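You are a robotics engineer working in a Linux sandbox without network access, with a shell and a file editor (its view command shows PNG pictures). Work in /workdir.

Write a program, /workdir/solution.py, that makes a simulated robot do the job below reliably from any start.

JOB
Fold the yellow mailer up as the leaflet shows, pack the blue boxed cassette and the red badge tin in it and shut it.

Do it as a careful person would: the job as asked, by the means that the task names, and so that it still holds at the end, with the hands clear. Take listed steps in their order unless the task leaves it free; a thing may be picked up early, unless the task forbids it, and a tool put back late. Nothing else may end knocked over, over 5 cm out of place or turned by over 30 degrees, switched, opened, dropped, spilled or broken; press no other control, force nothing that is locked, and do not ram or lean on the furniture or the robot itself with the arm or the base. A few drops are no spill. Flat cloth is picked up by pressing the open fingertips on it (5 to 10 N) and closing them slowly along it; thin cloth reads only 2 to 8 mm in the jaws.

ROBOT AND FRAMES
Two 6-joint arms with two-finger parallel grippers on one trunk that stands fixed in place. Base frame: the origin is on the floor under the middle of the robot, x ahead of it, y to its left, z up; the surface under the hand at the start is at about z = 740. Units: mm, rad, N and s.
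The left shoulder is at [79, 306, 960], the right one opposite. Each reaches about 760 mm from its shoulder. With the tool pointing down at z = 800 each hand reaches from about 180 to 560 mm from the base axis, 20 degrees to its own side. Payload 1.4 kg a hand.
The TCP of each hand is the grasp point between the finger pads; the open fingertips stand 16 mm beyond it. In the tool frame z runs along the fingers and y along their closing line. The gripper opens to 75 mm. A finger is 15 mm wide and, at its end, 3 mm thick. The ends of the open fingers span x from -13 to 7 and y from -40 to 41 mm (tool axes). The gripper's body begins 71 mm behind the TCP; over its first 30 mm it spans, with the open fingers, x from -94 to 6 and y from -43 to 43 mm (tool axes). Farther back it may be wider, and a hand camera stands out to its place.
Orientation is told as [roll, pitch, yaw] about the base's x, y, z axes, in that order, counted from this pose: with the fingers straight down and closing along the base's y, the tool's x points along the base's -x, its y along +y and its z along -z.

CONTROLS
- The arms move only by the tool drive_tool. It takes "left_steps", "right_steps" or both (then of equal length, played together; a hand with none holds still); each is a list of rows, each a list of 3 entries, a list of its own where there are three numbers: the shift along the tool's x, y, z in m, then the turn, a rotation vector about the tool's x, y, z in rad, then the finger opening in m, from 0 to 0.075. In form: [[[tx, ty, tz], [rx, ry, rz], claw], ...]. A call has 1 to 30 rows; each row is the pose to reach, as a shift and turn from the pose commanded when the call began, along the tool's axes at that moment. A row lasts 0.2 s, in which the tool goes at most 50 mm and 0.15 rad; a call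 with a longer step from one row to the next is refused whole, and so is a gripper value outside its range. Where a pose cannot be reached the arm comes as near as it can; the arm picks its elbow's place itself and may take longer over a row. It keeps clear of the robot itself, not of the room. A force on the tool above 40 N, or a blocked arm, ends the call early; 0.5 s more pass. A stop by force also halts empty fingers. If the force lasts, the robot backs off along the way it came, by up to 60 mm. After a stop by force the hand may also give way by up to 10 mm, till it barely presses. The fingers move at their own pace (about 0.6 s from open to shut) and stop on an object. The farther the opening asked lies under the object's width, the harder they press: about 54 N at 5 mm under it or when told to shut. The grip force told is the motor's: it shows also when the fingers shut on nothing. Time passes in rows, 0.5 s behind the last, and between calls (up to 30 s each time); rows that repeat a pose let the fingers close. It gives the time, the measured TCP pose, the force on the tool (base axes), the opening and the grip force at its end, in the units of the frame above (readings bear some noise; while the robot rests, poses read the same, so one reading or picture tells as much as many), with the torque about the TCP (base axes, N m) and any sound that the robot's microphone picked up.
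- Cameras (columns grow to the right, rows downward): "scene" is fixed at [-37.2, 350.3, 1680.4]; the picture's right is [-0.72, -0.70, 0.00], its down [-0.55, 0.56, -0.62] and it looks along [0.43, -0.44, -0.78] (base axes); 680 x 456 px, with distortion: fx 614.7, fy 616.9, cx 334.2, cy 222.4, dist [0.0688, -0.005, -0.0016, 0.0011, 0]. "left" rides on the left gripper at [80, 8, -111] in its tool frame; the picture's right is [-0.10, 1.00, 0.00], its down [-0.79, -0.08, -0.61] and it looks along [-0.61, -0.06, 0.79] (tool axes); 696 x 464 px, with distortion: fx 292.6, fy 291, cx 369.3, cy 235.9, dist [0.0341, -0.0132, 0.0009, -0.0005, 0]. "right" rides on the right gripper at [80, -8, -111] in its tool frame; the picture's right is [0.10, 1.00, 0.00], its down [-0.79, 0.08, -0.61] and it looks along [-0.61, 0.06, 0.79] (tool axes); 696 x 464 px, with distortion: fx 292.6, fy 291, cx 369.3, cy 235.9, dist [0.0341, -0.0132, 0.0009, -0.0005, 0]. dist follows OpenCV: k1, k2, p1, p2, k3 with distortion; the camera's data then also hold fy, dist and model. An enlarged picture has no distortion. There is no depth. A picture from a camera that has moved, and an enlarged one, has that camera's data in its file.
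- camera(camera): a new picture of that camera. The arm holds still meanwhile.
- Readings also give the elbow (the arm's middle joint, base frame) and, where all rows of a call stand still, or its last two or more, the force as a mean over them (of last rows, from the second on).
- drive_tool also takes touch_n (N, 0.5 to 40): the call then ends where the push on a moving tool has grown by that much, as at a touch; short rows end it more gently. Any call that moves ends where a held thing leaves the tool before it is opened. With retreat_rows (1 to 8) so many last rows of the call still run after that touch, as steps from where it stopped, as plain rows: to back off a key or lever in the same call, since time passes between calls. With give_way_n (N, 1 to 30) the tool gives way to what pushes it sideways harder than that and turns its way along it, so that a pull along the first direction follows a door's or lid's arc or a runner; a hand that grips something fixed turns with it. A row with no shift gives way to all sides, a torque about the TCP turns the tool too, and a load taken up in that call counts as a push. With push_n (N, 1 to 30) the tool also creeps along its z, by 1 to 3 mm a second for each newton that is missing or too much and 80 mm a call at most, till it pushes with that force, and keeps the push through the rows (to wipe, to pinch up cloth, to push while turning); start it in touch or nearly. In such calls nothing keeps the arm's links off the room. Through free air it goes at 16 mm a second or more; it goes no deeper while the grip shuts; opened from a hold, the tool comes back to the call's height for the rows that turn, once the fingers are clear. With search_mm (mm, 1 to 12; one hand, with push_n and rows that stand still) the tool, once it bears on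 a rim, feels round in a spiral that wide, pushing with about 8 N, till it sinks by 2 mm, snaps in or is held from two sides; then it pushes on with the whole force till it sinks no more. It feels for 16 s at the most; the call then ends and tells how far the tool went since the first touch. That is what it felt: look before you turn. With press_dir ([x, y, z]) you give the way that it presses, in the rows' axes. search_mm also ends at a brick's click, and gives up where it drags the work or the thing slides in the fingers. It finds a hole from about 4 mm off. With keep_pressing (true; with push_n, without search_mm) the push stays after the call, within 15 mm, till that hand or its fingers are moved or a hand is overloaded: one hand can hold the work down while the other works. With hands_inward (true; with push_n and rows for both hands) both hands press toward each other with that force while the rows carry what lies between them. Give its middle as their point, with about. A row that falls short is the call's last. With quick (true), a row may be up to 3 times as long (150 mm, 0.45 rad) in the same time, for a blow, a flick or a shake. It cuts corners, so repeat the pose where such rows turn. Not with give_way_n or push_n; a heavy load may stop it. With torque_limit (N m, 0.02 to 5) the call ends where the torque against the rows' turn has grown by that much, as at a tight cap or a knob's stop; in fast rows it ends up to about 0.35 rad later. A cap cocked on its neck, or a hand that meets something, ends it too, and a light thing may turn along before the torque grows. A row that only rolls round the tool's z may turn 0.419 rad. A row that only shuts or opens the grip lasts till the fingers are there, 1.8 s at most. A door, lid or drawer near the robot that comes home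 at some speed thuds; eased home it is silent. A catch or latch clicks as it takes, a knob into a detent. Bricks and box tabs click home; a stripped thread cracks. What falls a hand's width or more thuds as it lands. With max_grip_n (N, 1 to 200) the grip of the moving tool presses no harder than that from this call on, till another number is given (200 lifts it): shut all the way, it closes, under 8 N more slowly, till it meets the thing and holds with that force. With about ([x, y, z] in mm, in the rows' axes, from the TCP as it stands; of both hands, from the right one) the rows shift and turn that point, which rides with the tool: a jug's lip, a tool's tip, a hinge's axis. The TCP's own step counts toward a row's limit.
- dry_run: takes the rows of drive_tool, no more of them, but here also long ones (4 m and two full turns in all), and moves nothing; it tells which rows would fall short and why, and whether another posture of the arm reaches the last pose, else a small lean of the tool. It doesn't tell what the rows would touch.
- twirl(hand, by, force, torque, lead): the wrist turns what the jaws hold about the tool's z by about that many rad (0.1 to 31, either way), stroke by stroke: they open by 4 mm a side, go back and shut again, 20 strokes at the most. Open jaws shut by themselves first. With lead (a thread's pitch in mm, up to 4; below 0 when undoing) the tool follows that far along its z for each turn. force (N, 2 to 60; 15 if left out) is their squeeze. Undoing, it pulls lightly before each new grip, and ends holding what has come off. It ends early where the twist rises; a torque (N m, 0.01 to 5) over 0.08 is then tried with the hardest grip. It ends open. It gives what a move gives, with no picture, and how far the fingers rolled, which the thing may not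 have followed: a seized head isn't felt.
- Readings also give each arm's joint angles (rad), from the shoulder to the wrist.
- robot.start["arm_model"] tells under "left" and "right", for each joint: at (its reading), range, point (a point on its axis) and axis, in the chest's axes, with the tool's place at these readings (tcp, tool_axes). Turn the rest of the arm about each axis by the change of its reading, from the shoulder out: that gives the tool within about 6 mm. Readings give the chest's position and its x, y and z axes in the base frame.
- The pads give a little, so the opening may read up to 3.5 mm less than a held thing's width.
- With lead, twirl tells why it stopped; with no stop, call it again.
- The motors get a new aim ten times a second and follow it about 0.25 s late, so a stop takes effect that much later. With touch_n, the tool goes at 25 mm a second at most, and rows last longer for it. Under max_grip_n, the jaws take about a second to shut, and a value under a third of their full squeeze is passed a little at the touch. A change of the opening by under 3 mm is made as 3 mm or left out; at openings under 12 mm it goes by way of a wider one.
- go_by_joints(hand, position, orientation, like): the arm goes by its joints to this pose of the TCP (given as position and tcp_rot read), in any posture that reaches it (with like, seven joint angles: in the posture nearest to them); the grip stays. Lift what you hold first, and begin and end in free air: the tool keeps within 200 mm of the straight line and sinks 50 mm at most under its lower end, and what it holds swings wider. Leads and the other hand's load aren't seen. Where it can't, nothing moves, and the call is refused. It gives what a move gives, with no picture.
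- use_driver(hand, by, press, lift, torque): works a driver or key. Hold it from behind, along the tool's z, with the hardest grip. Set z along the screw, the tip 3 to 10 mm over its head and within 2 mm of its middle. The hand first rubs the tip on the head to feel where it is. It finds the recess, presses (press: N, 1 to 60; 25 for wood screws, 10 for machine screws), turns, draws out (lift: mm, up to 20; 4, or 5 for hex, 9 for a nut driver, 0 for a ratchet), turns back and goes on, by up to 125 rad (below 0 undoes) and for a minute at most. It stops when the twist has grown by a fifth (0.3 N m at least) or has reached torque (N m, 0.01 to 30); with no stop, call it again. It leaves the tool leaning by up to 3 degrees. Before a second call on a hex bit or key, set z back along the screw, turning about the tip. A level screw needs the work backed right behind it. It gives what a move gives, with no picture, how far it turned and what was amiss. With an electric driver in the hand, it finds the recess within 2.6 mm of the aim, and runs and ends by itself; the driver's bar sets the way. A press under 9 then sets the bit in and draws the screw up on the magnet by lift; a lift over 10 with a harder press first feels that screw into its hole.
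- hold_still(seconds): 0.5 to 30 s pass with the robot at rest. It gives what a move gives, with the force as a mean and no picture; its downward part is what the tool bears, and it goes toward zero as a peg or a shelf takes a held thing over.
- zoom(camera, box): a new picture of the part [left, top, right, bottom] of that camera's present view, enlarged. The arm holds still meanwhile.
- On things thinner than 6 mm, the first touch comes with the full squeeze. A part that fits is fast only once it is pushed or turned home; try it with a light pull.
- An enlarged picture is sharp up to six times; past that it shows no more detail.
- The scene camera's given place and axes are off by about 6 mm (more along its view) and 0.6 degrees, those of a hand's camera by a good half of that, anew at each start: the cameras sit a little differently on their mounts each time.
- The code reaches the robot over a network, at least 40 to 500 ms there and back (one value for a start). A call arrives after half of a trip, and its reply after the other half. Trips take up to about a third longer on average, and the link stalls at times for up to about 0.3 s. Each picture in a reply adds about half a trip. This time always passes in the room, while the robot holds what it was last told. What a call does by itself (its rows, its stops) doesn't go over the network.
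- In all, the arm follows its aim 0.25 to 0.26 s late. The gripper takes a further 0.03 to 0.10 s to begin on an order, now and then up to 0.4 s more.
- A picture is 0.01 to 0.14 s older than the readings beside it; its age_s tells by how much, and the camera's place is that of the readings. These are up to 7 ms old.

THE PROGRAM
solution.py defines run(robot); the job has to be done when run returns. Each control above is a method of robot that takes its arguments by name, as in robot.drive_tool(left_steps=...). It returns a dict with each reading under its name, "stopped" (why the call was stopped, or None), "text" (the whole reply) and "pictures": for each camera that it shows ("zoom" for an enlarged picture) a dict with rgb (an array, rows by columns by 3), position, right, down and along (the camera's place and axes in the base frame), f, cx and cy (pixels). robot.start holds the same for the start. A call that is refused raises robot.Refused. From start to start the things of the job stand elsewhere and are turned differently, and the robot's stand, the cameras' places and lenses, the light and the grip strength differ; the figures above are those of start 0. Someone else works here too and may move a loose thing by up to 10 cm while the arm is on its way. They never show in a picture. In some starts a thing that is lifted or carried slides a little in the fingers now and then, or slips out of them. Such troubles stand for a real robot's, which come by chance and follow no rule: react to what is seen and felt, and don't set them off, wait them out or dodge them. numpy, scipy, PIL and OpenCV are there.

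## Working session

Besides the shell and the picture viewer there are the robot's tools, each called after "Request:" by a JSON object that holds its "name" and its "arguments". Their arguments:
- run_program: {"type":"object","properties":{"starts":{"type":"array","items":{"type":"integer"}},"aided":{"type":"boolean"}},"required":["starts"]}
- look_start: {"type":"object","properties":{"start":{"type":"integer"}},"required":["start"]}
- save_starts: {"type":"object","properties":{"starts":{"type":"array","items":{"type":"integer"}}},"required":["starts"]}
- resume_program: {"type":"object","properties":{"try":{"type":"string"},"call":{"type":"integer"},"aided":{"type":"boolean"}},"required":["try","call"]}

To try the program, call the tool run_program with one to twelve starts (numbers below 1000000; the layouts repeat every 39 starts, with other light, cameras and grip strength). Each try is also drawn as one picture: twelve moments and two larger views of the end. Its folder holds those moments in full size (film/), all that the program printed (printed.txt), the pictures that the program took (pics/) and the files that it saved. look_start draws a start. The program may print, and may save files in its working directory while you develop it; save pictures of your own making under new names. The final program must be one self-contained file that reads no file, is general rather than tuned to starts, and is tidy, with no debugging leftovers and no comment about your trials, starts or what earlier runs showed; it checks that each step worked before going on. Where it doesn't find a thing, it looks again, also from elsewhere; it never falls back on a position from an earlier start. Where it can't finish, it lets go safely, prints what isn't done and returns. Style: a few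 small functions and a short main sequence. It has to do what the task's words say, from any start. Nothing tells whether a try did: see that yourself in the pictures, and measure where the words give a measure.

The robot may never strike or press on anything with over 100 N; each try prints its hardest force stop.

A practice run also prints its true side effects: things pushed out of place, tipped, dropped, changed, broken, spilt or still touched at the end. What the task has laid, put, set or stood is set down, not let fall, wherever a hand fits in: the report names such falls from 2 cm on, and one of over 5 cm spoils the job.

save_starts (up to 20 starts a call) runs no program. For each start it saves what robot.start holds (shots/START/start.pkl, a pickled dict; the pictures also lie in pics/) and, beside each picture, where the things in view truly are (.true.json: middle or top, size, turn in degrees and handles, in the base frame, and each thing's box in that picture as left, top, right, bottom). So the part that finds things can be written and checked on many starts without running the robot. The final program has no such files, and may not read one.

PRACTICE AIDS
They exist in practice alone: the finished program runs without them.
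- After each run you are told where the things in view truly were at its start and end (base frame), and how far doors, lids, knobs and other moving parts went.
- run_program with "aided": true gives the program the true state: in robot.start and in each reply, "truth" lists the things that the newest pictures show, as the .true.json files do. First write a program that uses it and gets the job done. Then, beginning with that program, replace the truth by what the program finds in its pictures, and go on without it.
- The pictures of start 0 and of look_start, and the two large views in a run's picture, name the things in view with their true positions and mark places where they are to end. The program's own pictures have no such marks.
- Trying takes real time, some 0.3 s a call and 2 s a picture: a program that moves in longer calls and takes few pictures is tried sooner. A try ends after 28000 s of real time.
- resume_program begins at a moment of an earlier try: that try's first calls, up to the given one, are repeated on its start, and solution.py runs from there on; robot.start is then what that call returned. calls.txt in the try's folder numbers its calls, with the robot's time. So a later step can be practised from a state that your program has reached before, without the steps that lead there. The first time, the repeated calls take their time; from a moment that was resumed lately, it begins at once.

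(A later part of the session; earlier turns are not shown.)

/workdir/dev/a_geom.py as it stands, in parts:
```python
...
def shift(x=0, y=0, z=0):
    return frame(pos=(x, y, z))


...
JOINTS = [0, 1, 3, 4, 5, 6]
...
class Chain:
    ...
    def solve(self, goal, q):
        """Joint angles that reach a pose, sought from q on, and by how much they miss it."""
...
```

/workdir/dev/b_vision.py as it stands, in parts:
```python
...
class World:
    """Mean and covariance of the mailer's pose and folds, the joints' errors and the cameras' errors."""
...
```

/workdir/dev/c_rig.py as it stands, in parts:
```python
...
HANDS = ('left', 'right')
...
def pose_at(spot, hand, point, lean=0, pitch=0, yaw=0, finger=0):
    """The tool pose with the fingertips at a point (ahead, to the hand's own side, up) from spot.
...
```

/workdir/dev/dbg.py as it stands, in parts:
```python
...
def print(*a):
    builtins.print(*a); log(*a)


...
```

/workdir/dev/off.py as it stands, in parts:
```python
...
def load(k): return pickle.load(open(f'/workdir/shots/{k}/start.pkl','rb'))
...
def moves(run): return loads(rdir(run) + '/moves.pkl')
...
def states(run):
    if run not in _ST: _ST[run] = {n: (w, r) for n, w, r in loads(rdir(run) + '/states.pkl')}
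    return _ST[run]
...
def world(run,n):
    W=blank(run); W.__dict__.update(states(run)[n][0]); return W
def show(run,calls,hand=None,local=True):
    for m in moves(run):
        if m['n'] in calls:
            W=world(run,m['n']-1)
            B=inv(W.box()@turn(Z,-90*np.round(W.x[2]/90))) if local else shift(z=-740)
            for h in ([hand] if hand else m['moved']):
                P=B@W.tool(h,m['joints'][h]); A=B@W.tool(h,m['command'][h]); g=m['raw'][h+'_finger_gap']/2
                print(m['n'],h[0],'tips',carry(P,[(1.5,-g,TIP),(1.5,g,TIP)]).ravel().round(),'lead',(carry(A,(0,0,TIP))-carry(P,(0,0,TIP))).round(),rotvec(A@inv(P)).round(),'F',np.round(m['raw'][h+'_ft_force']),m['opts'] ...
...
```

```bash
cd /workdir; ./lg 056:0 "rolling the right" 170 | head -40; for s in 2 5 7; do echo == $s; ./lg 056:$s "rolling the right" 170 | head -12; done; grep -l click runs/0[3-4]*/log.txt
```

```text
[407] STEP rolling the right wall t=756.0
[424] nipped l tips [1 81 5 1 84 5] lead [-6 -7 -10] F [-1 -3 16] gap 2.7 back=88 beL=85
[425] look r [89] 0s box [376 -223 -84] err [0 1 -1] back 86/88
[431] up r tips [-4 -85 45 -4 -58 72] lead [2 1 0] F [2 -8 0] gap 38.1 beR=102 outR=91 topR=40 innR=46 feL=93
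[436] creased r tips [2 -84 16 1 -57 44] lead [-4 -0 3] F [-6 -8 17] gap 39.7 outR=88 topR=83 innR=56 feL=93
[440] squeezed r tips [1 -85 3 1 -76 3] lead [-3 0 -5] F [-8 -0 23] gap 8.6 outR=90 topR=75 innR=105 feL=93
 [447] drive_tool: None | heard: click, click
[448] pressed 2 r tips [0 -79 63 0 -79 63] lead [2 0 7] F [-5 -1 22] gap 0.0 outR=90 topR=88 innR=93 feL=93
[452] look r [81] 0s box [381 -224 -84] err [4 -2 -1]
[455] STEP rolling the left wall t=854.7
[461] look l [87] 0s box [379 -223 -83] err [1 -0 -0] beL 81
[467] up l tips [-1 54 78 -0 81 51] lead [-1 3 -6] F [-4 7 4] gap 38.1 beL=91 outL=90 topL=12 innL=60
[471] creased l tips [7 43 45 8 70 14] lead [-9 14 4] F [-7 13 18] gap 40.8 beL=89 outL=88 topL=3 innL=133
 [473] drive_tool: stopped in row 7 (left hand): the held thing left the tool; the commanded pose is now the measured one | 
[476] squeezed l tips [2 72 7 2 81 7] lead [-4 4 -9] F [-0 -2 11] gap 8.6 beL=90 outL=90 topL=59 innL=121
[484] pressed 0 l tips [4 76 65 4 76 65] lead [-2 1 6] F [-3 1 21] gap 0.0 beL=94 outL=49 innL=89
[493] pressed 0 l tips [-22 77 65 -22 77 65] lead [-3 -2 4] F [-5 8 19] gap 0.0 feL=96 beL=95 outL=49 innL=89
[502] pressed 0 l tips [26 76 64 26 76 64] lead [-3 2 5] F [-2 3 21] gap 0.0 feL=98 beL=97 outL=50 innL=89
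[504] PROBLEM the tabs do not click into their slots press_home:1188 < roll_side:1169 < roll_left:1218 t=953.4
[513] look lr [88] 0s box [392 -225 -84] err [4 -0 -1] beL 81/92! outL 49/50 topL 45/32! innL 71/82!
[519] look l [89] 0s box [392 -227 -84] err [2 -1 -1] topL 45/32! innL 71/82!
[525] up l tips [-2 59 73 -1 86 46] lead [-1 -1 -1] F [-5 6 2] gap 37.8 topR=86 beL=92 outL=86 topL=32 innL=82
[529] creased l tips [4 48 46 5 75 15] lead [-7 10 3] F [1 3 13] gap 40.8 topR=86 beL=89 outL=86 innL=104
 [531] drive_tool: stopped in row 7 (left hand): the held thing left the tool; the commanded pose is now the measured one | 
 [533] drive_tool: stopped in row 3 (left hand): the held thing left the tool; the commanded pose is now the measured one | 
[535] squeezed l tips [3 71 7 3 80 7] lead [-5 5 -9] F [-2 6 10] gap 8.9 topR=86 beL=90 outL=90 topL=59 innL=120
[542] pressed 0 l tips [4 75 65 4 75 65] lead [-2 0 4] F [-5 4 20] gap 0.0 topR=86 beL=93 innL=87
[550] pressed 0 l tips [-21 76 65 -21 76 65] lead [-3 -1 4] F [-2 1 21] gap 0.0 topR=86 beL=95 outL=50 innL=87
[552] PROBLEM the left hand cannot reach [403 -150 843] readings_for:679 < move:720 < press_home:1180 < roll_side:1169 < roll_left:1218 t=1052.0
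[561] look lr [88] 0s box [402 -229 -84] err [1 0 -1] beL 82/92! outL 49/49 topL 37/33 innL 79/82
[567] look l [88] 0s box [403 -230 -84] err [1 -2 -1]
[574] up l tips [-2 58 74 -1 85 47] lead [-0 -1 -2] F [-5 7 3] gap 38.6 topR=85 innR=95 beL=92 outL=86
[578] creased l tips [3 50 45 4 77 15] lead [-5 7 4] F [-1 4 9] gap 41.0 topR=86 innR=95 beL=89 outL=86 topL=39 innL=101
 [580] drive_tool: stopped in row 6 (left hand): the held thing left the tool; the commanded pose is now the measured one | 
[583] squeezed l tips [4 70 8 4 80 8] lead [-6 5 -10] F [2 -4 9] gap 9.2 topR=86 innR=95 beL=90 outL=90 topL=60 innL=119
[584] PROBLEM the left hand cannot reach [393 -154 821] readings_for:679 < move:720 < press_home:1180 < roll_side:1169 < roll_left:1218 t=1124.3
[593] look lr [88] 0s box [414 -235 -84] err [3 -1 -1] topR 91/84! outL 52/52 topL 42/34! innL 75/82!
[599] look l [88] 0s box [415 -235 -84] err [2 -1 -1] topR 91/85! topL 42/34! innL 76/82!
[606] up l tips [-2 58 74 -2 85 47] lead [-0 -1 -2] F [-6 8 3] gap 38.1 topR=85 innR=96 beL=89 outL=88 topL=34 innL=82
[610] creased l tips [4 48 44 5 76 14] lead [-6 9 4] F [-2 8 13] gap 41.0 topR=85 innR=95 beL=89 outL=86 topL=40 innL=100
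== 2
[384] STEP rolling the right wall t=734.4
[401] nipped l tips [3 77 7 3 79 7] lead [-9 2 -14] F [-7 2 19] gap 2.7 back=93 lid=-23 feL=86 beL=87
[402] look r [80] 0s box [390 -58 -87] err [1 7 0] back 90/93 feL 87/86
[410] up r tips [1 -80 53 -0 -54 80] lead [-3 -4 -8] F [-1 -4 4] gap 37.7 outR=90 topR=15 innR=50
[415] creased r tips [15 -76 14 12 -49 44] lead [-15 -8 4] F [1 -4 5] gap 40.5 feR=89 outR=87 topR=8 innR=129
[419] squeezed r tips [0 -80 2 0 -70 2] lead [-2 -5 -4] F [-4 -1 11] gap 10.6 feR=90 outR=90 topR=56 innR=121
[425] pressed 0 r tips [-1 -76 62 -1 -76 62] lead [2 1 9] F [-8 -2 26] gap 0.0 outR=51 innR=90
[434] pressed 0 r tips [-26 -75 62 -26 -75 62] lead [3 -1 9] F [-8 -3 23] gap 0.0 outR=49 innR=90
[442] pressed 0 r tips [23 -75 62 23 -75 62] lead [1 1 9] F [-10 -4 23] gap 0.0 back=86 beR=96 outR=48 innR=91
[444] PROBLEM the tabs do not click into their slots press_home:1188 < roll_side:1169 < roll_right:1210 t=848.9
[453] look lr [88] 0s box [399 -51 -87] err [4 7 1] back 85 outR 49/48 topR 44/30! innR 66/81!
 [459] drive_tool: stopped in row 1 (left hand): the force on the tool passed its limit at 43 N (the readings are from after the stop); the commanded pose is now the meas
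== 5
[420] STEP rolling the right wall t=740.5
[435] nipped l tips [-1 78 8 -1 80 8] lead [1 2 -15] F [-6 3 18] gap 2.7 front=87 back=93
[436] look r [86] 0s box [385 -152 -92] err [-4 7 1] front 88/87 back 91/93 tuck 23
[444] up r tips [1 -85 47 0 -58 74] lead [-3 1 -2] F [1 -8 3] gap 38.0 outR=90 topR=14 innR=70
[449] creased r tips [7 -83 11 5 -54 40] lead [-8 -2 7] F [-8 -4 22] gap 41.0 feR=89 outR=88 topR=3 innR=136
[453] squeezed r tips [3 -83 3 3 -73 3] lead [-5 -2 -5] F [-6 -1 17] gap 9.9 feR=90 outR=90 topR=58 innR=121
[460] pressed 0 r tips [3 -78 63 3 -78 63] lead [3 0 7] F [-6 -1 22] gap 0.0 innR=90
[467] pressed 0 r tips [-24 -78 63 -24 -78 63] lead [3 -0 8] F [-6 0 24] gap 0.0 outR=50 innR=90
[474] pressed 0 r tips [24 -79 62 24 -79 62] lead [2 1 8] F [-11 -1 26] gap 0.0 outR=49 innR=90
[476] PROBLEM the tabs do not click into their slots press_home:1188 < roll_side:1169 < roll_right:1210 t=848.8
[485] look lr [91] 0s box [389 -149 -92] err [-1 6 1] outR 49/49 topR 48/31! innR 65/83!
[500] nipped l tips [0 80 7 0 83 7] lead [-0 -0 -14] F [-5 3 17] gap 2.7 back=93 topR=30 innR=82
== 7
[392] STEP rolling the right wall t=690.0
[409] nipped l tips [6 78 5 6 81 5] lead [-14 -0 -10] F [-3 2 16] gap 2.6 front=92 back=93 feL=86
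[410] look r [79, 80] 0s box [416 -64 -86] err [0 9 1] front 93/92 back 93/93 feL 89/86 beL 89/87
[418] up r tips [1 -82 52 -0 -56 79] lead [-3 -2 -8] F [-1 -5 6] gap 38.2 outR=90 topR=13 innR=55
[423] creased r tips [11 -81 11 8 -53 41] lead [-12 -4 7] F [-4 -7 14] gap 40.8 front=88 feR=89 outR=88 topR=4 innR=134 beL=84
 [425] drive_tool: stopped in row 6 (right hand): the held thing left the tool; the commanded pose is now the measured one | 
[428] squeezed r tips [2 -83 2 2 -74 2] lead [-4 -2 -4] F [-5 -2 11] gap 9.4 front=88 feR=90 outR=90 topR=59 innR=120 beL=84
[433] pressed 0 r tips [1 -79 62 1 -79 62] lead [0 1 8] F [-5 -1 22] gap 0.0 feR=91 outR=51 innR=90 beL=84
[440] pressed 0 r tips [-25 -79 62 -25 -79 62] lead [2 0 7] F [-5 -2 24] gap 0.0 front=88 feR=92 outR=50 innR=90 beL=84
[449] pressed 0 r tips [24 -79 62 24 -79 62] lead [2 0 8] F [-9 -2 23] gap 0.0 feR=93 outR=49 innR=90 beL=84
[451] PROBLEM the tabs do not click into their slots press_home:1188 < roll_side:1169 < roll_right:1210 t=801.1
[460] look lr [90] 0s box [423 -64 -87] err [5 8 1] front 87 outR 51/50 topR 47/30! innR 66/83!
runs/042_start1/log.txt
runs/044_start1/log.txt
runs/047_start1/log.txt
```

```bash
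cd /workdir; for r in 042 044 047; do echo == $r; grep -E "\] (up|creased|squeezed|pressed|track|lift|roll|low|step|mid)|click" runs/${r}_start1/log.txt | sed -E "s/\[\('yell.*//; s/\[ +/[/g; s/ +/ /g; s/([0-9])\.([] ])/\1\2/g; s/(front|back|lid|tuck)( ear.)?=-?[0-9]+ //g" | cut -c1-170 | head -14; done; for s in 0 2 5 7; do ./lg 056:$s | grep -E "inn[LR] " | head -4 | cut -c1-120; done
```

```text
== 042
[352] squeezed r tips [5 -81 12 5 -72 12] aim-pose [-7 -2 -5] F [-1 -1 0] gap 8.6 outerR=90 topR=76 innerR=105 innerL=24 [([393.0, -168.0, 741.0], -92.0, 0)]
 [357] drive_tool: None | heard: click, click
[358] pressed r tips [-3 -78 65 -3 -78 65] aim-pose [1 1 5] F [-4 -0 12] gap 0.0 outerR=90 topR=85 innerR=94 innerL=24 [([393.0, -168.0, 741.0], -92.0, 0)]
[360] pressed r tips [-4 -78 62 -4 -78 62] aim-pose [2 1 8] F [-8 -0 26] gap 0.0 outerR=90 topR=89 innerR=91 innerL=24 [([393.0, -168.0, 741.0], -92.0, 0)]
[363] up r tips [1 -77 116 1 -77 116] aim-pose [1 0 0] F [2 -0 -0] gap 0.0 outerR=90 topR=88 innerR=92 innerL=24 [([393.0, -168.0, 741.0], -92.0, 0)]
[366] up r tips [-28 -220 140 -29 -154 175] aim-pose [-4 5 3] F [-5 4 -0] gap 74.6 topR=88 innerR=92 innerL=24 [([393.0, -169.0, 741.0], -92.0, 0)]
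== 044
 [352] drive_tool: None | heard: click, click
[353] squeezed r tips [1 -82 4 1 -73 4] aim-pose [-3 -3 10] F [2 -0 10] gap 8.6 outerR=90 topR=81 innerR=100 innerL=24 [([391.0, -169.0, 741.0], -90.0, 0)]
== 047
[332] lifted r tips [-6 -151 48 -6 -151 48] aim-pose [4 5 5] F [3 -6 -3] gap 0.0 outerR=22 topR=11 innerR=46 innerL=24 [([388.0, -171.0, 742.0], -91.0, 0)]
[334] up r tips [-2 -84 46 -2 -57 73] aim-pose [0 -0 -1] F [3 -4 1] gap 38.1 outerR=90 topR=37 innerR=46 innerL=24 [([389.0, -171.0, 741.0], -90.0, 0)]
[339] creased r tips [4 -83 12 3 -55 42] aim-pose [-5 -2 6] F [-2 -8 9] gap 41.0 outerR=89 topR=98 innerL=24 [([389.0, -170.0, 741.0], -90.0, 0)]
[345] squeezed r tips [-0 -84 3 -0 -75 3] aim-pose [-2 -1 -5] F [-5 -1 22] gap 9.0 outerR=90 topR=79 innerR=101 innerL=24 [([388.0, -171.0, 741.0], -92.0, 0)]
 [348] drive_tool: None | heard: click, click
[353] pressed r tips [-2 -79 63 -2 -79 63] aim-pose [3 -0 7] F [-8 -2 24] gap 0.0 outerR=90 topR=92 innerR=88 innerL=24 [([388.0, -171.0, 741.0], -92.0, 0)]
[372] lifted l tips [-6 150 47 -6 150 47] aim-pose [4 -4 6] F [6 -1 -4] gap 0.0 outerR=90 topR=92 innerR=89 outerL=22 topL=7 innerL=39 [([396.0, -179.0, 742.0], -92.0, 0)
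[374] up l tips [0 58 74 0 85 47] aim-pose [-2 -1 -3] F [-4 7 6] gap 38.1 outerR=90 topR=92 innerR=88 outerL=90 topL=28 innerL=41 [([398.0, -188.0, 741.0], -94.0, 0)]
[378] creased l tips [7 42 44 10 69 13] aim-pose [-10 16 4] F [-2 7 19] gap 41.0 outerR=90 topR=92 innerR=88 outerL=88 topL=98 innerL=39 [([404.0, -190.0, 741.0], -94.0, 
[385] squeezed l tips [1 72 6 1 80 6] aim-pose [-3 4 -8] F [-0 -2 12] gap 8.6 outerR=90 topR=92 innerR=88 outerL=90 topL=74 innerL=107 [([398.0, -179.0, 741.0], -92.0, 0)
 [391] drive_tool: None | heard: click, click
[392] pressed l tips [3 78 65 3 78 65] aim-pose [-1 -3 4] F [-6 4 23] gap 0.0 outerR=90 topR=93 innerR=88 outerL=90 topL=87 innerL=94 [([396.0, -178.0, 742.0], -92.0, 0)]
[90] look r [88] 0s box [324 -199 -86] err [2 -2 -0] innR 7/7
[104] look r [94] 0s box [319 -204 -84] err [3 -1 -1] innR 26/28
[117] look r [83] 0s box [312 -193 -84] err [-1 1 -0] innL 12/10
[131] look r [85] 0s box [304 -184 -87] err [-1 1 0] innL 31/32
[86] look r [94] 0s box [319 -118 -84] err [4 5 1] innR 22/23
[99] look r [92] 0s box [319 -116 -85] err [3 7 0] innL 23/23
[453] look lr [88] 0s box [399 -51 -87] err [4 7 1] back 85 outR 49/48 topR 44/30! innR 66/81!
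[467] look lr [90] 0s box [402 -50 -87] err [2 7 1] topR 44/30! innR 66/81!
[92] look r [85] 0s box [304 -116 -84] err [-3 4 1] innR 14/15
[105] look r [88] 0s box [292 -129 -79] err [0 4 0] innR 29/31
[149] look r [89] 0s box [321 -115 -90] err [-4 6 1] innL 19/19
[485] look lr [91] 0s box [389 -149 -92] err [-1 6 1] outR 49/49 topR 48/31! innR 65/83!
[114] look r [85] 0s box [394 -127 -97] err [5 7 1] innR 7/5
[128] look r [91] 0s box [386 -137 -95] err [7 7 1] innR 26/27
[142] look r [84] 0s box [386 -133 -94] err [5 10 1] innL 23/24
[460] look lr [90] 0s box [423 -64 -87] err [5 8 1] front 87 outR 51/50 topR 47/30! innR 66/83!
```

```bash
cd /workdir; cat > /tmp/t6.py <<'EOF'
exec(open('/workdir/dev/off.py').read())
W=World(load(0)); print(W.chains['left'].limits, W.chains['right'].limits)
for hand in HANDS:
  ch=W.chains[hand]
  for x,y in ((375,-55),(375,-160),(375,-210),(375,-235),(395,-55),(395,-210),(410,-235)):
    s=f'{hand} {x} {y}: '
    for ahead,z,p in ((-2,3,25),(-2,80,25),(20,5,40),(20,80,40)):
        q,m=ch.solve(pose_at(shift(x,y,741.4),hand,(ahead,80,z),pitch=p),ch.zero)
        mg=np.minimum(q-ch.limits[0],ch.limits[1]-q)
        s+=f' miss {m:.1f} J{JOINTS[mg.argmin()]+1} {mg.min():.0f} |'
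    print(s)
EOF
python3 /tmp/t6.py; ./lg 056:13 "lifting the side" 190; ./lg 056:2 "^.453" 190 | head -8; ./lg 056:7 | grep -B3 -A3 "force on" | cut -c1-190
```

```text
[[-148.  -88.    2.  -88.    2. -118.]
 [ 173.  118.  175.   88.  178.  118.]] [[-148.  -88.    2.  -88.    2. -118.]
 [ 173.  118.  175.   88.  178.  118.]]
left 375 -55:  miss 0.0 J4 66 | miss 0.0 J5 58 | miss 0.0 J4 57 | miss 0.0 J6 60 |
left 375 -160:  miss 0.0 J5 56 | miss 0.0 J5 43 | miss 0.0 J6 56 | miss 0.0 J6 56 |
left 375 -210:  miss 0.0 J5 45 | miss 0.0 J5 32 | miss 0.0 J6 54 | miss 0.0 J5 50 |
left 375 -235:  miss 0.0 J5 37 | miss 0.0 J5 22 | miss 0.0 J2 54 | miss 0.0 J5 43 |
left 395 -55:  miss 0.0 J4 71 | miss 0.0 J5 57 | miss 0.0 J4 61 | miss 0.0 J6 61 |
left 395 -210:  miss 0.0 J5 42 | miss 0.0 J5 29 | miss 0.0 J6 55 | miss 0.0 J5 49 |
left 410 -235:  miss 0.0 J4 21 | miss 2.4 J5 19 | miss 0.0 J2 49 | miss 0.0 J5 40 |
right 375 -55:  miss 0.0 J4 46 | miss 0.0 J4 52 | miss 0.0 J4 37 | miss 0.0 J4 41 |
right 375 -160:  miss 0.0 J4 36 | miss 0.0 J4 41 | miss 0.0 J4 25 | miss 0.0 J4 30 |
right 375 -210:  miss 0.0 J4 34 | miss 0.0 J4 40 | miss 0.0 J4 23 | miss 0.0 J4 28 |
right 375 -235:  miss 0.0 J4 34 | miss 0.0 J4 40 | miss 0.0 J4 24 | miss 0.0 J4 28 |
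right 395 -55:  miss 0.0 J4 51 | miss 0.0 J4 56 | miss 0.0 J4 41 | miss 0.0 J4 45 |
right 395 -210:  miss 0.0 J4 39 | miss 0.0 J4 44 | miss 0.0 J4 28 | miss 0.0 J4 32 |
right 410 -235:  miss 0.0 J4 43 | miss 0.0 J4 48 | miss 0.0 J4 32 | miss 0.0 J4 36 |
[37] STEP lifting the side strips t=None
[44] look r [93] 0s box [406 30 -156] err [-1 8 1]
[49] look r [94] 0s box [372 -60 -155] err [1 8 1]
[53] look r [95] 0s box [361 -88 -154] err [-2 8 1]
[57] turn 60.4 at [72 247.5 -1.4]
[67] look r [16, 95] 1s box [346 -102 -130] err [1 6 0]
[73] turn 39.9 at [123.2 152.3 -1.4]
[81] look r [12, 96] 0s box [341 -104 -125] err [-1 8 1]
[85] turn 35.4 at [122.8 153.1 -1.4]
 [86] drive_tool: stopped in row 4 (right hand): the force on the tool passed its limit at 54 N (the readings are from after the stop); the commanded pose is now the measured one | 
[86] PROBLEM stopped in row 4 (right hand): the force on the tool passed its limit at 54 N (the readings are from after the stop); the commanded pose is now the measured one play:701 < _p:17
[95] look lr [95] 0s box [342 -109 -120] err [3 5 1]
[101] look r [95] 0s box [337 -107 -120] err [-2 8 1]
[105] turn 30.3 at [72 247.2 -1.4]
 [106] drive_tool: stopped in row 4 (right hand): the force on the tool passed its limit at 49 N (the readings are from after the stop); the commanded pose is now the measured one | 
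[106] PROBLEM stopped in row 4 (right hand): the force on the tool passed its limit at 49 N (the readings are from after the stop); the commanded pose is now the measured one play:701 < _p:1
[115] look lr [94] 0s box [341 -111 -120] err [3 5 1]
[122] look r [96] 0s box [337 -109 -120] err [-2 8 1]
[127] turn 30.3 at [72 247.3 -1.4]
 [128] drive_tool: stopped in row 3 (right hand): the force on the tool passed its limit at 50 N (the readings are from after the stop); the commanded pose is now the measured one | 
[128] PROBLEM stopped in row 3 (right hand): the force on the tool passed its limit at 50 N (the readings are from after the stop); the commanded pose is now the measured one play:701 < _p:1
[137] look lr [95] 0s box [341 -112 -120] err [3 6 1]
[143] look r [94] 0s box [336 -112 -120] err [-3 8 1]
[147] turn 30.2 at [72 247.4 -1.4]
 [148] drive_tool: stopped in row 3 (right hand): the force on the tool passed its limit at 48 N (the readings are from after the stop); the commanded pose is now the measured one | 
[148] PROBLEM stopped in row 3 (right hand): the force on the tool passed its limit at 48 N (the readings are from after the stop); the commanded pose is now the measured one play:701 < _p:1
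Stopped: stopped in row 3 (right hand): the force on the tool passed its limit at 48 N (the readings are from after the stop); the commanded pose is now the measured one. Not done: lifting t
[453] look lr [88] 0s box [399 -51 -87] err [4 7 1] back 85 outR 49/48 topR 44/30! innR 66/81!
 [459] drive_tool: stopped in row 1 (left hand): the force on the tool passed its limit at 43 N (the readings are from after the stop); the commanded pose is now the measured one | 
[459] PROBLEM stopped in row 1 (left hand): the force on the tool passed its limit at 43 N (the readings are from after the stop); the commanded pose is now the measured one play:701 < _p:17
[467] look lr [90] 0s box [402 -50 -87] err [2 7 1] topR 44/30! innR 66/81!
[481] nipped l tips [1 77 5 1 80 5] lead [-1 1 -11] F [-4 2 18] gap 2.7 front=93 back=93 topR=30 innR=80 feL=90
[482] look r [80] 0s box [405 -49 -87] err [0 9 1] front 93/93 back 92/93 topR 44/30! innR 67/80!
[489] up r tips [-3 -92 41 -2 -64 68] lead [0 7 4] F [-1 -6 5] gap 38.4 outR=82 topR=25 innR=83
[494] creased r tips [3 -82 13 2 -55 43] lead [-5 -2 5] F [-4 -6 9] gap 40.7 front=87 feR=89 beR=89 outR=86 topR=46 innR=95
[54] look r [93] 0s box [431 -38 -107] err [4 7 0]
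[60] look r [92] 0s box [408 -97 -106] err [4 8 1]
[63] turn 16.3 at [123.2 152.3 -1.4]
 [64] drive_tool: stopped in row 4 (right hand): the force on the tool passed its limit at 48 N (the readings are from after the stop); the commanded pose is now the measured one | 
[64] PROBLEM stopped in row 4 (right hand): the force on the tool passed its limit at 48 N (the readings are from after the stop); the commanded pose is now the measured one play:701 < _p:17
[73] look lr [90] 0s box [412 -100 -106] err [8 5 1]
[80] look r [90] 0s box [408 -99 -106] err [4 6 1]
[84] turn 16.1 at [123.2 152.4 -1.4]
```

```bash
cd /workdir; cat > /tmp/t7.py <<'EOF'
exec(open('/workdir/dev/off.py').read())
for run,calls in (('056:13',list(range(50,87))+[104,105,106]),('056:7',range(60,65))):
    print(run); show(run,calls,'right',local=False)
W=world('056:13',85); ms={m['n']:m for m in moves('056:13')}
for n in (80,86):
    m=ms.get(n) or ms[n-1]; print(n,m['joints'],m['raw']['right_elbow'],m['raw']['right_ft_torque'])
print(states('056:13')[85][1]['command'])
EOF
python3 /tmp/t7.py | cut -c1-170 | tail -42; ls runs/056_start13/film
```

```text
51 r tips [ 322. -293.  143.  323. -228.  180.] lead [-2.  2.  0.] [ 1. -0.  1.] F [ 5. -1. -1.] 6 
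52 r tips [ 321. -293.  143.  322. -229.  180.] lead [-2.  1.  0.] [ 1. -0.  1.] F [ 6. -1.  0.]  
54 r tips [ 383. -339.   65.  383. -339.   65.] lead [ 8. -5.  5.] [-2. -2. -0.] F [ 4. -1.  0.]  
55 r tips [ 390. -343.    9.  390. -343.    9.] lead [ 1. -2. -1.] [-1. -0. -0.] F [-4. -0.  3.]  
56 r tips [ 390. -343.    8.  390. -343.    8.] lead [ 1. -2. -1.] [-1. -0. -0.] F [-4.  1.  4.]  
57 r tips [ 392. -344.    3.  392. -344.    3.] lead [-0. -1.  4.] [-1. -0.  0.] F [-0. -1. -5.] 6 
58 r tips [ 462. -324.    7.  462. -324.    7.] lead [-3. -0.  0.] [-0.  0. -1.] F [-3.  1. -1.] 6 
59 r tips [ 498. -297.    4.  498. -297.    4.] lead [-3.  4.  4.] [ 0.  0. -0.] F [-12.  -4.  16.] 6 
60 r tips [ 529. -252.    5.  529. -252.    5.] lead [-4.  1.  2.] [ 0.  1. -1.] F [-9. -2.  7.] 6 
61 r tips [ 551. -215.    6.  551. -215.    6.] lead [-8.  6.  2.] [ 1.  2. -0.] F [-4. -4.  7.] 6 
62 r tips [ 551. -214.    5.  551. -214.    5.] lead [-12.  11.   3.] [2. 2. 0.] F [ 1. -6. 10.] 6 
63 r tips [ 553. -216.    4.  553. -216.    4.] lead [-2.  2.  3.] [ 0.  0. -0.] F [-12.  -3.  14.] 6 
64 r tips [ 551. -217.   67.  551. -217.   67.] lead [ 0.  3. 11.] [ 1. -1.  0.] F [ 7.  2. -3.]  
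66 r tips [ 267. -348.  139.  267. -282.  175.] lead [-5.  4.  4.] [1. 0. 1.] F [ 3. -2.  0.]  
68 r tips [ 358. -292.   64.  358. -292.   64.] lead [12. -3.  6.] [-0. -3. -1.] F [ 4. -3. -2.]  
69 r tips [ 381. -299.   14.  381. -299.   14.] lead [-11.   4.  -6.] [0. 2. 1.] F [-2.  0.  3.]  
70 r tips [ 378. -297.   11.  378. -297.   11.] lead [-13.   4.  -6.] [0. 3. 1.] F [-0. -1.  4.]  
71 r tips [ 375. -295.    9.  375. -295.    9.] lead [-13.   3.  -5.] [0. 2. 1.] F [ 1. -1.  4.]  
72 r tips [ 372. -295.    8.  372. -295.    8.] lead [-12.   3.  -5.] [0. 2. 1.] F [ 2. -0.  1.]  
73 r tips [ 375. -295.    9.  375. -295.    9.] lead [-16.   3.  -6.] [0. 3. 1.] F [-2. -1.  3.] 6 
74 r tips [ 423. -287.    3.  423. -287.    3.] lead [-17.   5.  -0.] [-0.  3.  1.] F [-13.  -4.  27.] 6 
75 r tips [ 449. -271.   10.  449. -271.   10.] lead [-17.   5.  -7.] [0. 3. 1.] F [-6. -1.  2.] 6 
76 r tips [ 469. -252.    4.  469. -252.    4.] lead [-16.   7.  -1.] [0. 3. 1.] F [-10.  -2.  15.] 6 
77 r tips [ 483. -257.    6.  483. -257.    6.] lead [-14.   6.  -3.] [-0.  2.  1.] F [-4.  1.  2.] 6 
78 r tips [ 479. -259.   72.  479. -259.   72.] lead [-9.  7.  1.] [0. 2. 2.] F [ 6.  1. -3.]  
80 r tips [ 276. -350.  142.  276. -284.  178.] lead [-4.  3.  1.] [1. 0. 1.] F [-0.  0. -4.]  
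82 r tips [ 368. -292.   65.  368. -292.   65.] lead [11. -2.  5.] [-0. -3. -2.] F [ 5. -1. -3.]  
83 r tips [ 377. -293.    8.  377. -293.    8.] lead [ 2. -1.  0.] [-0. -0. -0.] F [-4. -0.  3.]  
84 r tips [ 379. -294.    8.  379. -294.    8.] lead [ 2. -1.  0.] [-0. -0. -0.] F [-4.  0.  2.]  
85 r tips [ 381. -294.    6.  381. -294.    6.] lead [-0. -1.  2.] [-0.  0. -0.] F [-2. -1.  3.] 6 
86 r tips [ 409. -291.    2.  409. -291.    2.] lead [0. 0. 0.] [0. 0. 0.] F [ 4. -1. -3.] 6 raised
104 r tips [ 504. -303.   10.  504. -303.   10.] lead [-1. -0. -3.] [-0.  1. -0.] F [-2.  0.  4.]  
105 r tips [ 500. -302.    1.  500. -302.    1.] lead [ 2. -1.  6.] [-1.  0. -0.] F [ 1. -2.  3.] 6 
106 r tips [ 503. -298.    2.  503. -298.    2.] lead [0. 0. 0.] [0. 0. 0.] F [ 1. -2.  8.] 6 raised
056:7
61 r tips [ 497. -262.   67.  497. -262.   67.] lead [10. -2.  3.] [-0. -2. -1.] F [-0. -0.  3.]  
62 r tips [ 509. -264.    9.  509. -264.    9.] lead [-1. -0. -1.] [-0.  1. -0.] F [-5. -0.  3.]  
63 r tips [ 506. -264.    4.  506. -264.    4.] lead [ 1. -1.  4.] [-1.  0. -0.] F [-4. -1.  2.] 6 
64 r tips [ 514. -256.    3.  514. -256.    3.] lead [0. 0. 0.] [0. 0. 0.] F [-0.  0.  6.] 6 raised
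80 {'left': array([47.3, 62.6, 69.2, 20.1, 69.1, 52.5]), 'right': array([-23. ,   3.9, 120.3,  62.6,  64.4, -26.6])} [96.2, -315.0, 1223.0] [-0.08, 0.02, -0.03]
86 {'left': array([47.1, 62.5, 69. , 20.1, 68.8, 52.6]), 'right': array([ -4.4,  25.3, 137. , -11.6,  80.5,  -1.9])} [191.8, -310.1, 1199.0] [-0.02, 0.05, -0.09]
{'left': array([47.7, 61.1, 70.1, 23.5, 71. , 52. ]), 'right': array([ -1.8,  27.7, 131.2, -10. ,  81.5,   1. ])}
00_0s.png
01_19s.png
02_38s.png
03_49s.png
04_68s.png
05_85s.png
06_102s.png
07_120s.png
08_141s.png
09_158s.png
10_189s.png
11_216s.png
```

```bash
cd /workdir; cat > /tmp/t7.py <<'EOF'
exec(open('/workdir/dev/off.py').read())
show('056:13',range(40,53),'left',local=False)
EOF
python3 /tmp/t7.py | cut -c1-170 | sed -E 's/tips \[ *([^ ]+) +([^ ]+) +([^ ]+)[^]]*\]/\1 \2 \3/'; for s in 0 2 5 7; do echo == $s; ./lg 056:$s "lifting the side" 150| sed '/raising the back/q' | grep -E "turn|look|PROB" | sed -E 's/ err \[[^]]*\]//; s/look . \[[0-9]+\] .s box//; s/ at \[.*//' | cut -c1-60 | tr '\n' ';'; echo; done; ls bak
```

```text
40 l 425. -14. 11. lead [-1.  3. -1.] [1. 0. 1.] F [-4.  3.  2.]  
41 l 425. -14. 11. lead [-2.  3. -2.] [1. 0. 0.] F [-1.  1.  3.]  
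42 l 424. -12. 9. lead [-1.  2. -1.] [0. 0. 0.] F [ 2. -3.  1.]  
43 l 421. -11. 5. lead [2. 1. 3.] [ 0. -0.  0.] F [-7.  6. 11.] 7 
45 l 379. -121. 7. lead [-4. -3.  0.] [-0.  1.  0.] F [-4.  7.  5.] 10 
46 l 375. -128. 6. lead [-6.  1.  2.] [ 1.  1. -0.] F [0. 4. 8.] 10 
47 l 376. -130. 6. lead [-1.  2.  2.] [ 1. -0.  0.] F [ 3.  2. 10.] 6 
48 l 376. -130. 6. lead [-1.  2.  2.] [ 1. -0.  0.] F [3. 2. 9.]  
50 l 366. -156. 6. lead [-6.  4.  2.] [2. 0. 0.] F [-2.  8. 11.] 10 
51 l 368. -160. 7. lead [-2.  4.  1.] [ 2. -0.  0.] F [-6.  8.  9.] 6 
52 l 368. -160. 7. lead [-2.  4.  1.] [ 2. -0.  0.] F [-6.  8.  9.]  
== 0
[43]  [365 -133 -59];[49]  [345 -223 -59];[55]  [334 -220 -59];[60] turn -31.1;[69]  [315 -205 -87];[74]  [325 -194 -87];[79]  [321 -192 -86];[90]  [324 -199 -86] innR 7/7;[93]  [324 -200 -86];[104]  [319 -204 -84] innR 26/28;[107]  [316 -203 -83];[117]  [312 -193 -84] innL 12/10;[120]  [313 -191 -84];[131]  [304 -184 -87] innL 31/32;[138]  [304 -189 -87];[144]  [327 -197 -88];[147] turn -30.6;[156]  [321 -182 -106];[159] turn -40.9;[169]  [323 -144 -132];[174]  [337 -162 -132];[178] turn -48.2;[188]  [360 -148 -164];[192] turn -16.0;[200]  [375 -143 180];[205]  [367 -141 181];[215]  [365 -128 181] front 5/5;[218]  [365 -126 181];[228]  [363 -115 181] front 9/10;[231]  [364 -113 181];[242]  [364 -107 181] front 20/23;[249]  [364 -107 181];[253]  [374 -146 -180];[258]  [372 -145 -180];[268]  [373 -156 -179] tuck 7/6;[271]  [374 -158 -180];[281]  [381 -160 -182] tuck 27/28;
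== 2
[41]  [378 82 -71];[46] look r [9, 93] 1s box [352 -41 -72];[53]  [349 -41 -71];[57]  [334 -119 -71];[61] turn -18.7;[70]  [329 -114 -87];[75]  [323 -111 -86];[86]  [319 -118 -84] innR 22/23;[89]  [320 -117 -85];[99]  [319 -116 -85] innL 23/23;[105]  [318 -117 -85];[109] turn -31.7;[118]  [314 -110 -97];[121] turn -46.1;[131]  [311 -81 -119];[136]  [331 -94 -119];[140] turn -33.8;[149]  [342 -67 -143];[152] turn -37.1;[162]  [366 -58 193];[167] turn -13.1;[175]  [376 -57 184];[180]  [367 -55 185];[190]  [365 -47 185] front 13/14;[193]  [365 -45 186];[204]  [364 -43 185] front 31/32;[207]  [365 -42 185];[217]  [374 -50 181] tuck 16/16;[220]  [375 -52 181];[230]  [363 -57 184] tuck 33/35;
== 5
[45]  [399 -141 -15];[51]  [369 -170 -16];[54] turn -53.8;[64]  [329 -140 -54];[68] turn -35.6;[77]  [313 -115 -87];[82]  [307 -112 -87];[92]  [304 -116 -84] innR 14/15;[95]  [304 -117 -84];[105]  [292 -129 -79] innR 29/31;[112]  [290 -130 -79];[118]  [316 -133 -79];[123]  [328 -129 -79];[126] turn -11.3;[134]  [325 -121 -91];[139]  [321 -119 -90];[149]  [321 -115 -90] innL 19/19;[155]  [319 -116 -90];[158] turn -24.9;[167]  [316 -108 -105];[171] turn -37.7;[181]  [313 -83 -124];[186]  [330 -91 -124];[190] turn -28.2;[199]  [340 -68 -144];[203] turn -36.3;[213]  [365 -57 192];[217] turn -11.8;[225]  [372 -55 185];[230]  [364 -54 185];[242]  [361 -42 186] front 7/5;[245]  [362 -39 186];[255]  [362 -37 186] front 12/12;[262]  [362 -35 186];[266]  [370 -69 -175];[271]  [369 -69 -174];[281]  [368 -65 -176] front 31/32;[284]  [368 -65 -176];[294]  [375 -76 -179] tuck 8/7;[297]  [376 -77 -179];[308]  [386 -80 -183] tuck 25/26;
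== 7
[42]  [466 59 -107];[47]  [432 -39 -106];[54]  [431 -38 -107];[60]  [408 -97 -106];[63] turn 16.3;[64] PROBLEM stopped in row 4 (right hand): the force on the;[73] look lr [90] 0s box [412 -100 -106];[80]  [408 -99 -106];[84] turn 16.1;[92]  [422 -112 -95];[98]  [395 -118 -95];[103]  [391 -117 -95];[114]  [394 -127 -97] innR 7/5;[117]  [394 -128 -97];[128]  [386 -137 -95] innR 26/27;[131]  [385 -136 -95];[142]  [386 -133 -94] innL 23/24;[149]  [385 -136 -94];[155]  [393 -121 -94];[158] turn -33.5;[165]  [386 -94 -126];[170]  [397 -90 -126];[174] turn -27.2;[182]  [410 -62 -148];[186] turn -31.6;[195]  [433 -48 -176];[200]  [425 -46 -176];[210]  [421 -34 -175] front 7/5;[217]  [421 -34 -175];[221]  [434 -67 -176];[226]  [432 -66 -175];[238]  [432 -61 -175] front 15/14;[241]  [432 -60 -175];[252]  [430 -56 -176] front 32/32;[255]  [430 -56 -176];[265]  [434 -71 -179] tuck 8/7;[268]  [435 -72 -179];[278]  [430 -79 -178] tuck 25/26;
dbg_old.py
dev_055
```

```bash
cd /workdir; for d in runs/0[0-2]*; do if [ -f $d/solution.py ]; then echo -n "$(basename $d): "; grep -A1 -E "^def (turn_blank|slide_blank|swivel|drag|spin|turn_flat|move_flat|slide)" $d/solution.py | grep '"""' | cut -c1-130 | tr '\n' ' '; echo; fi; done | awk -F': ' '{if ($2!=p) print; p=$2}' | cut -c1-400
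```

```text
018_start13:     """Slides the mailer to a frame under two fingertips that press on it at the anchor.""" 
019_start13:     """Slides and turns the flat blank under the fingertips of both hands.""" 
020_start13:     """Slides and turns the flat blank, each hand's fingertips pressing on one of its small outlying panels.""" 
022_start13:     """Slides and turns the flat blank between two fingertips set in opposite nooks of its outline.""" 
025_start13:     """Turns the flat blank about the left fingertips by dragging one of its outer panels round."""     """Drags the flat blank along under the left fingertips, and then eases their sideways pull."""     """Brings the flat blank to a place: the left hand drags it and is the pivot about which the right turns it.""" 
026_start13:     """Turns the flat blank about the left fingertips by pushing on its rim with the right ones."""     """Drags the flat blank along under the left fingertips, and then eases their sideways pull."""     """Brings the flat blank to a place: the left hand drags it and is the pivot about which the right turns it.""" 
027_start0:     """Turns the flat blank about the left fingertips by pushing on its rim with the right ones."""     """Brings the flat blank to a place: the left hand drags it and is the pivot about which the right turns it.""" 
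```

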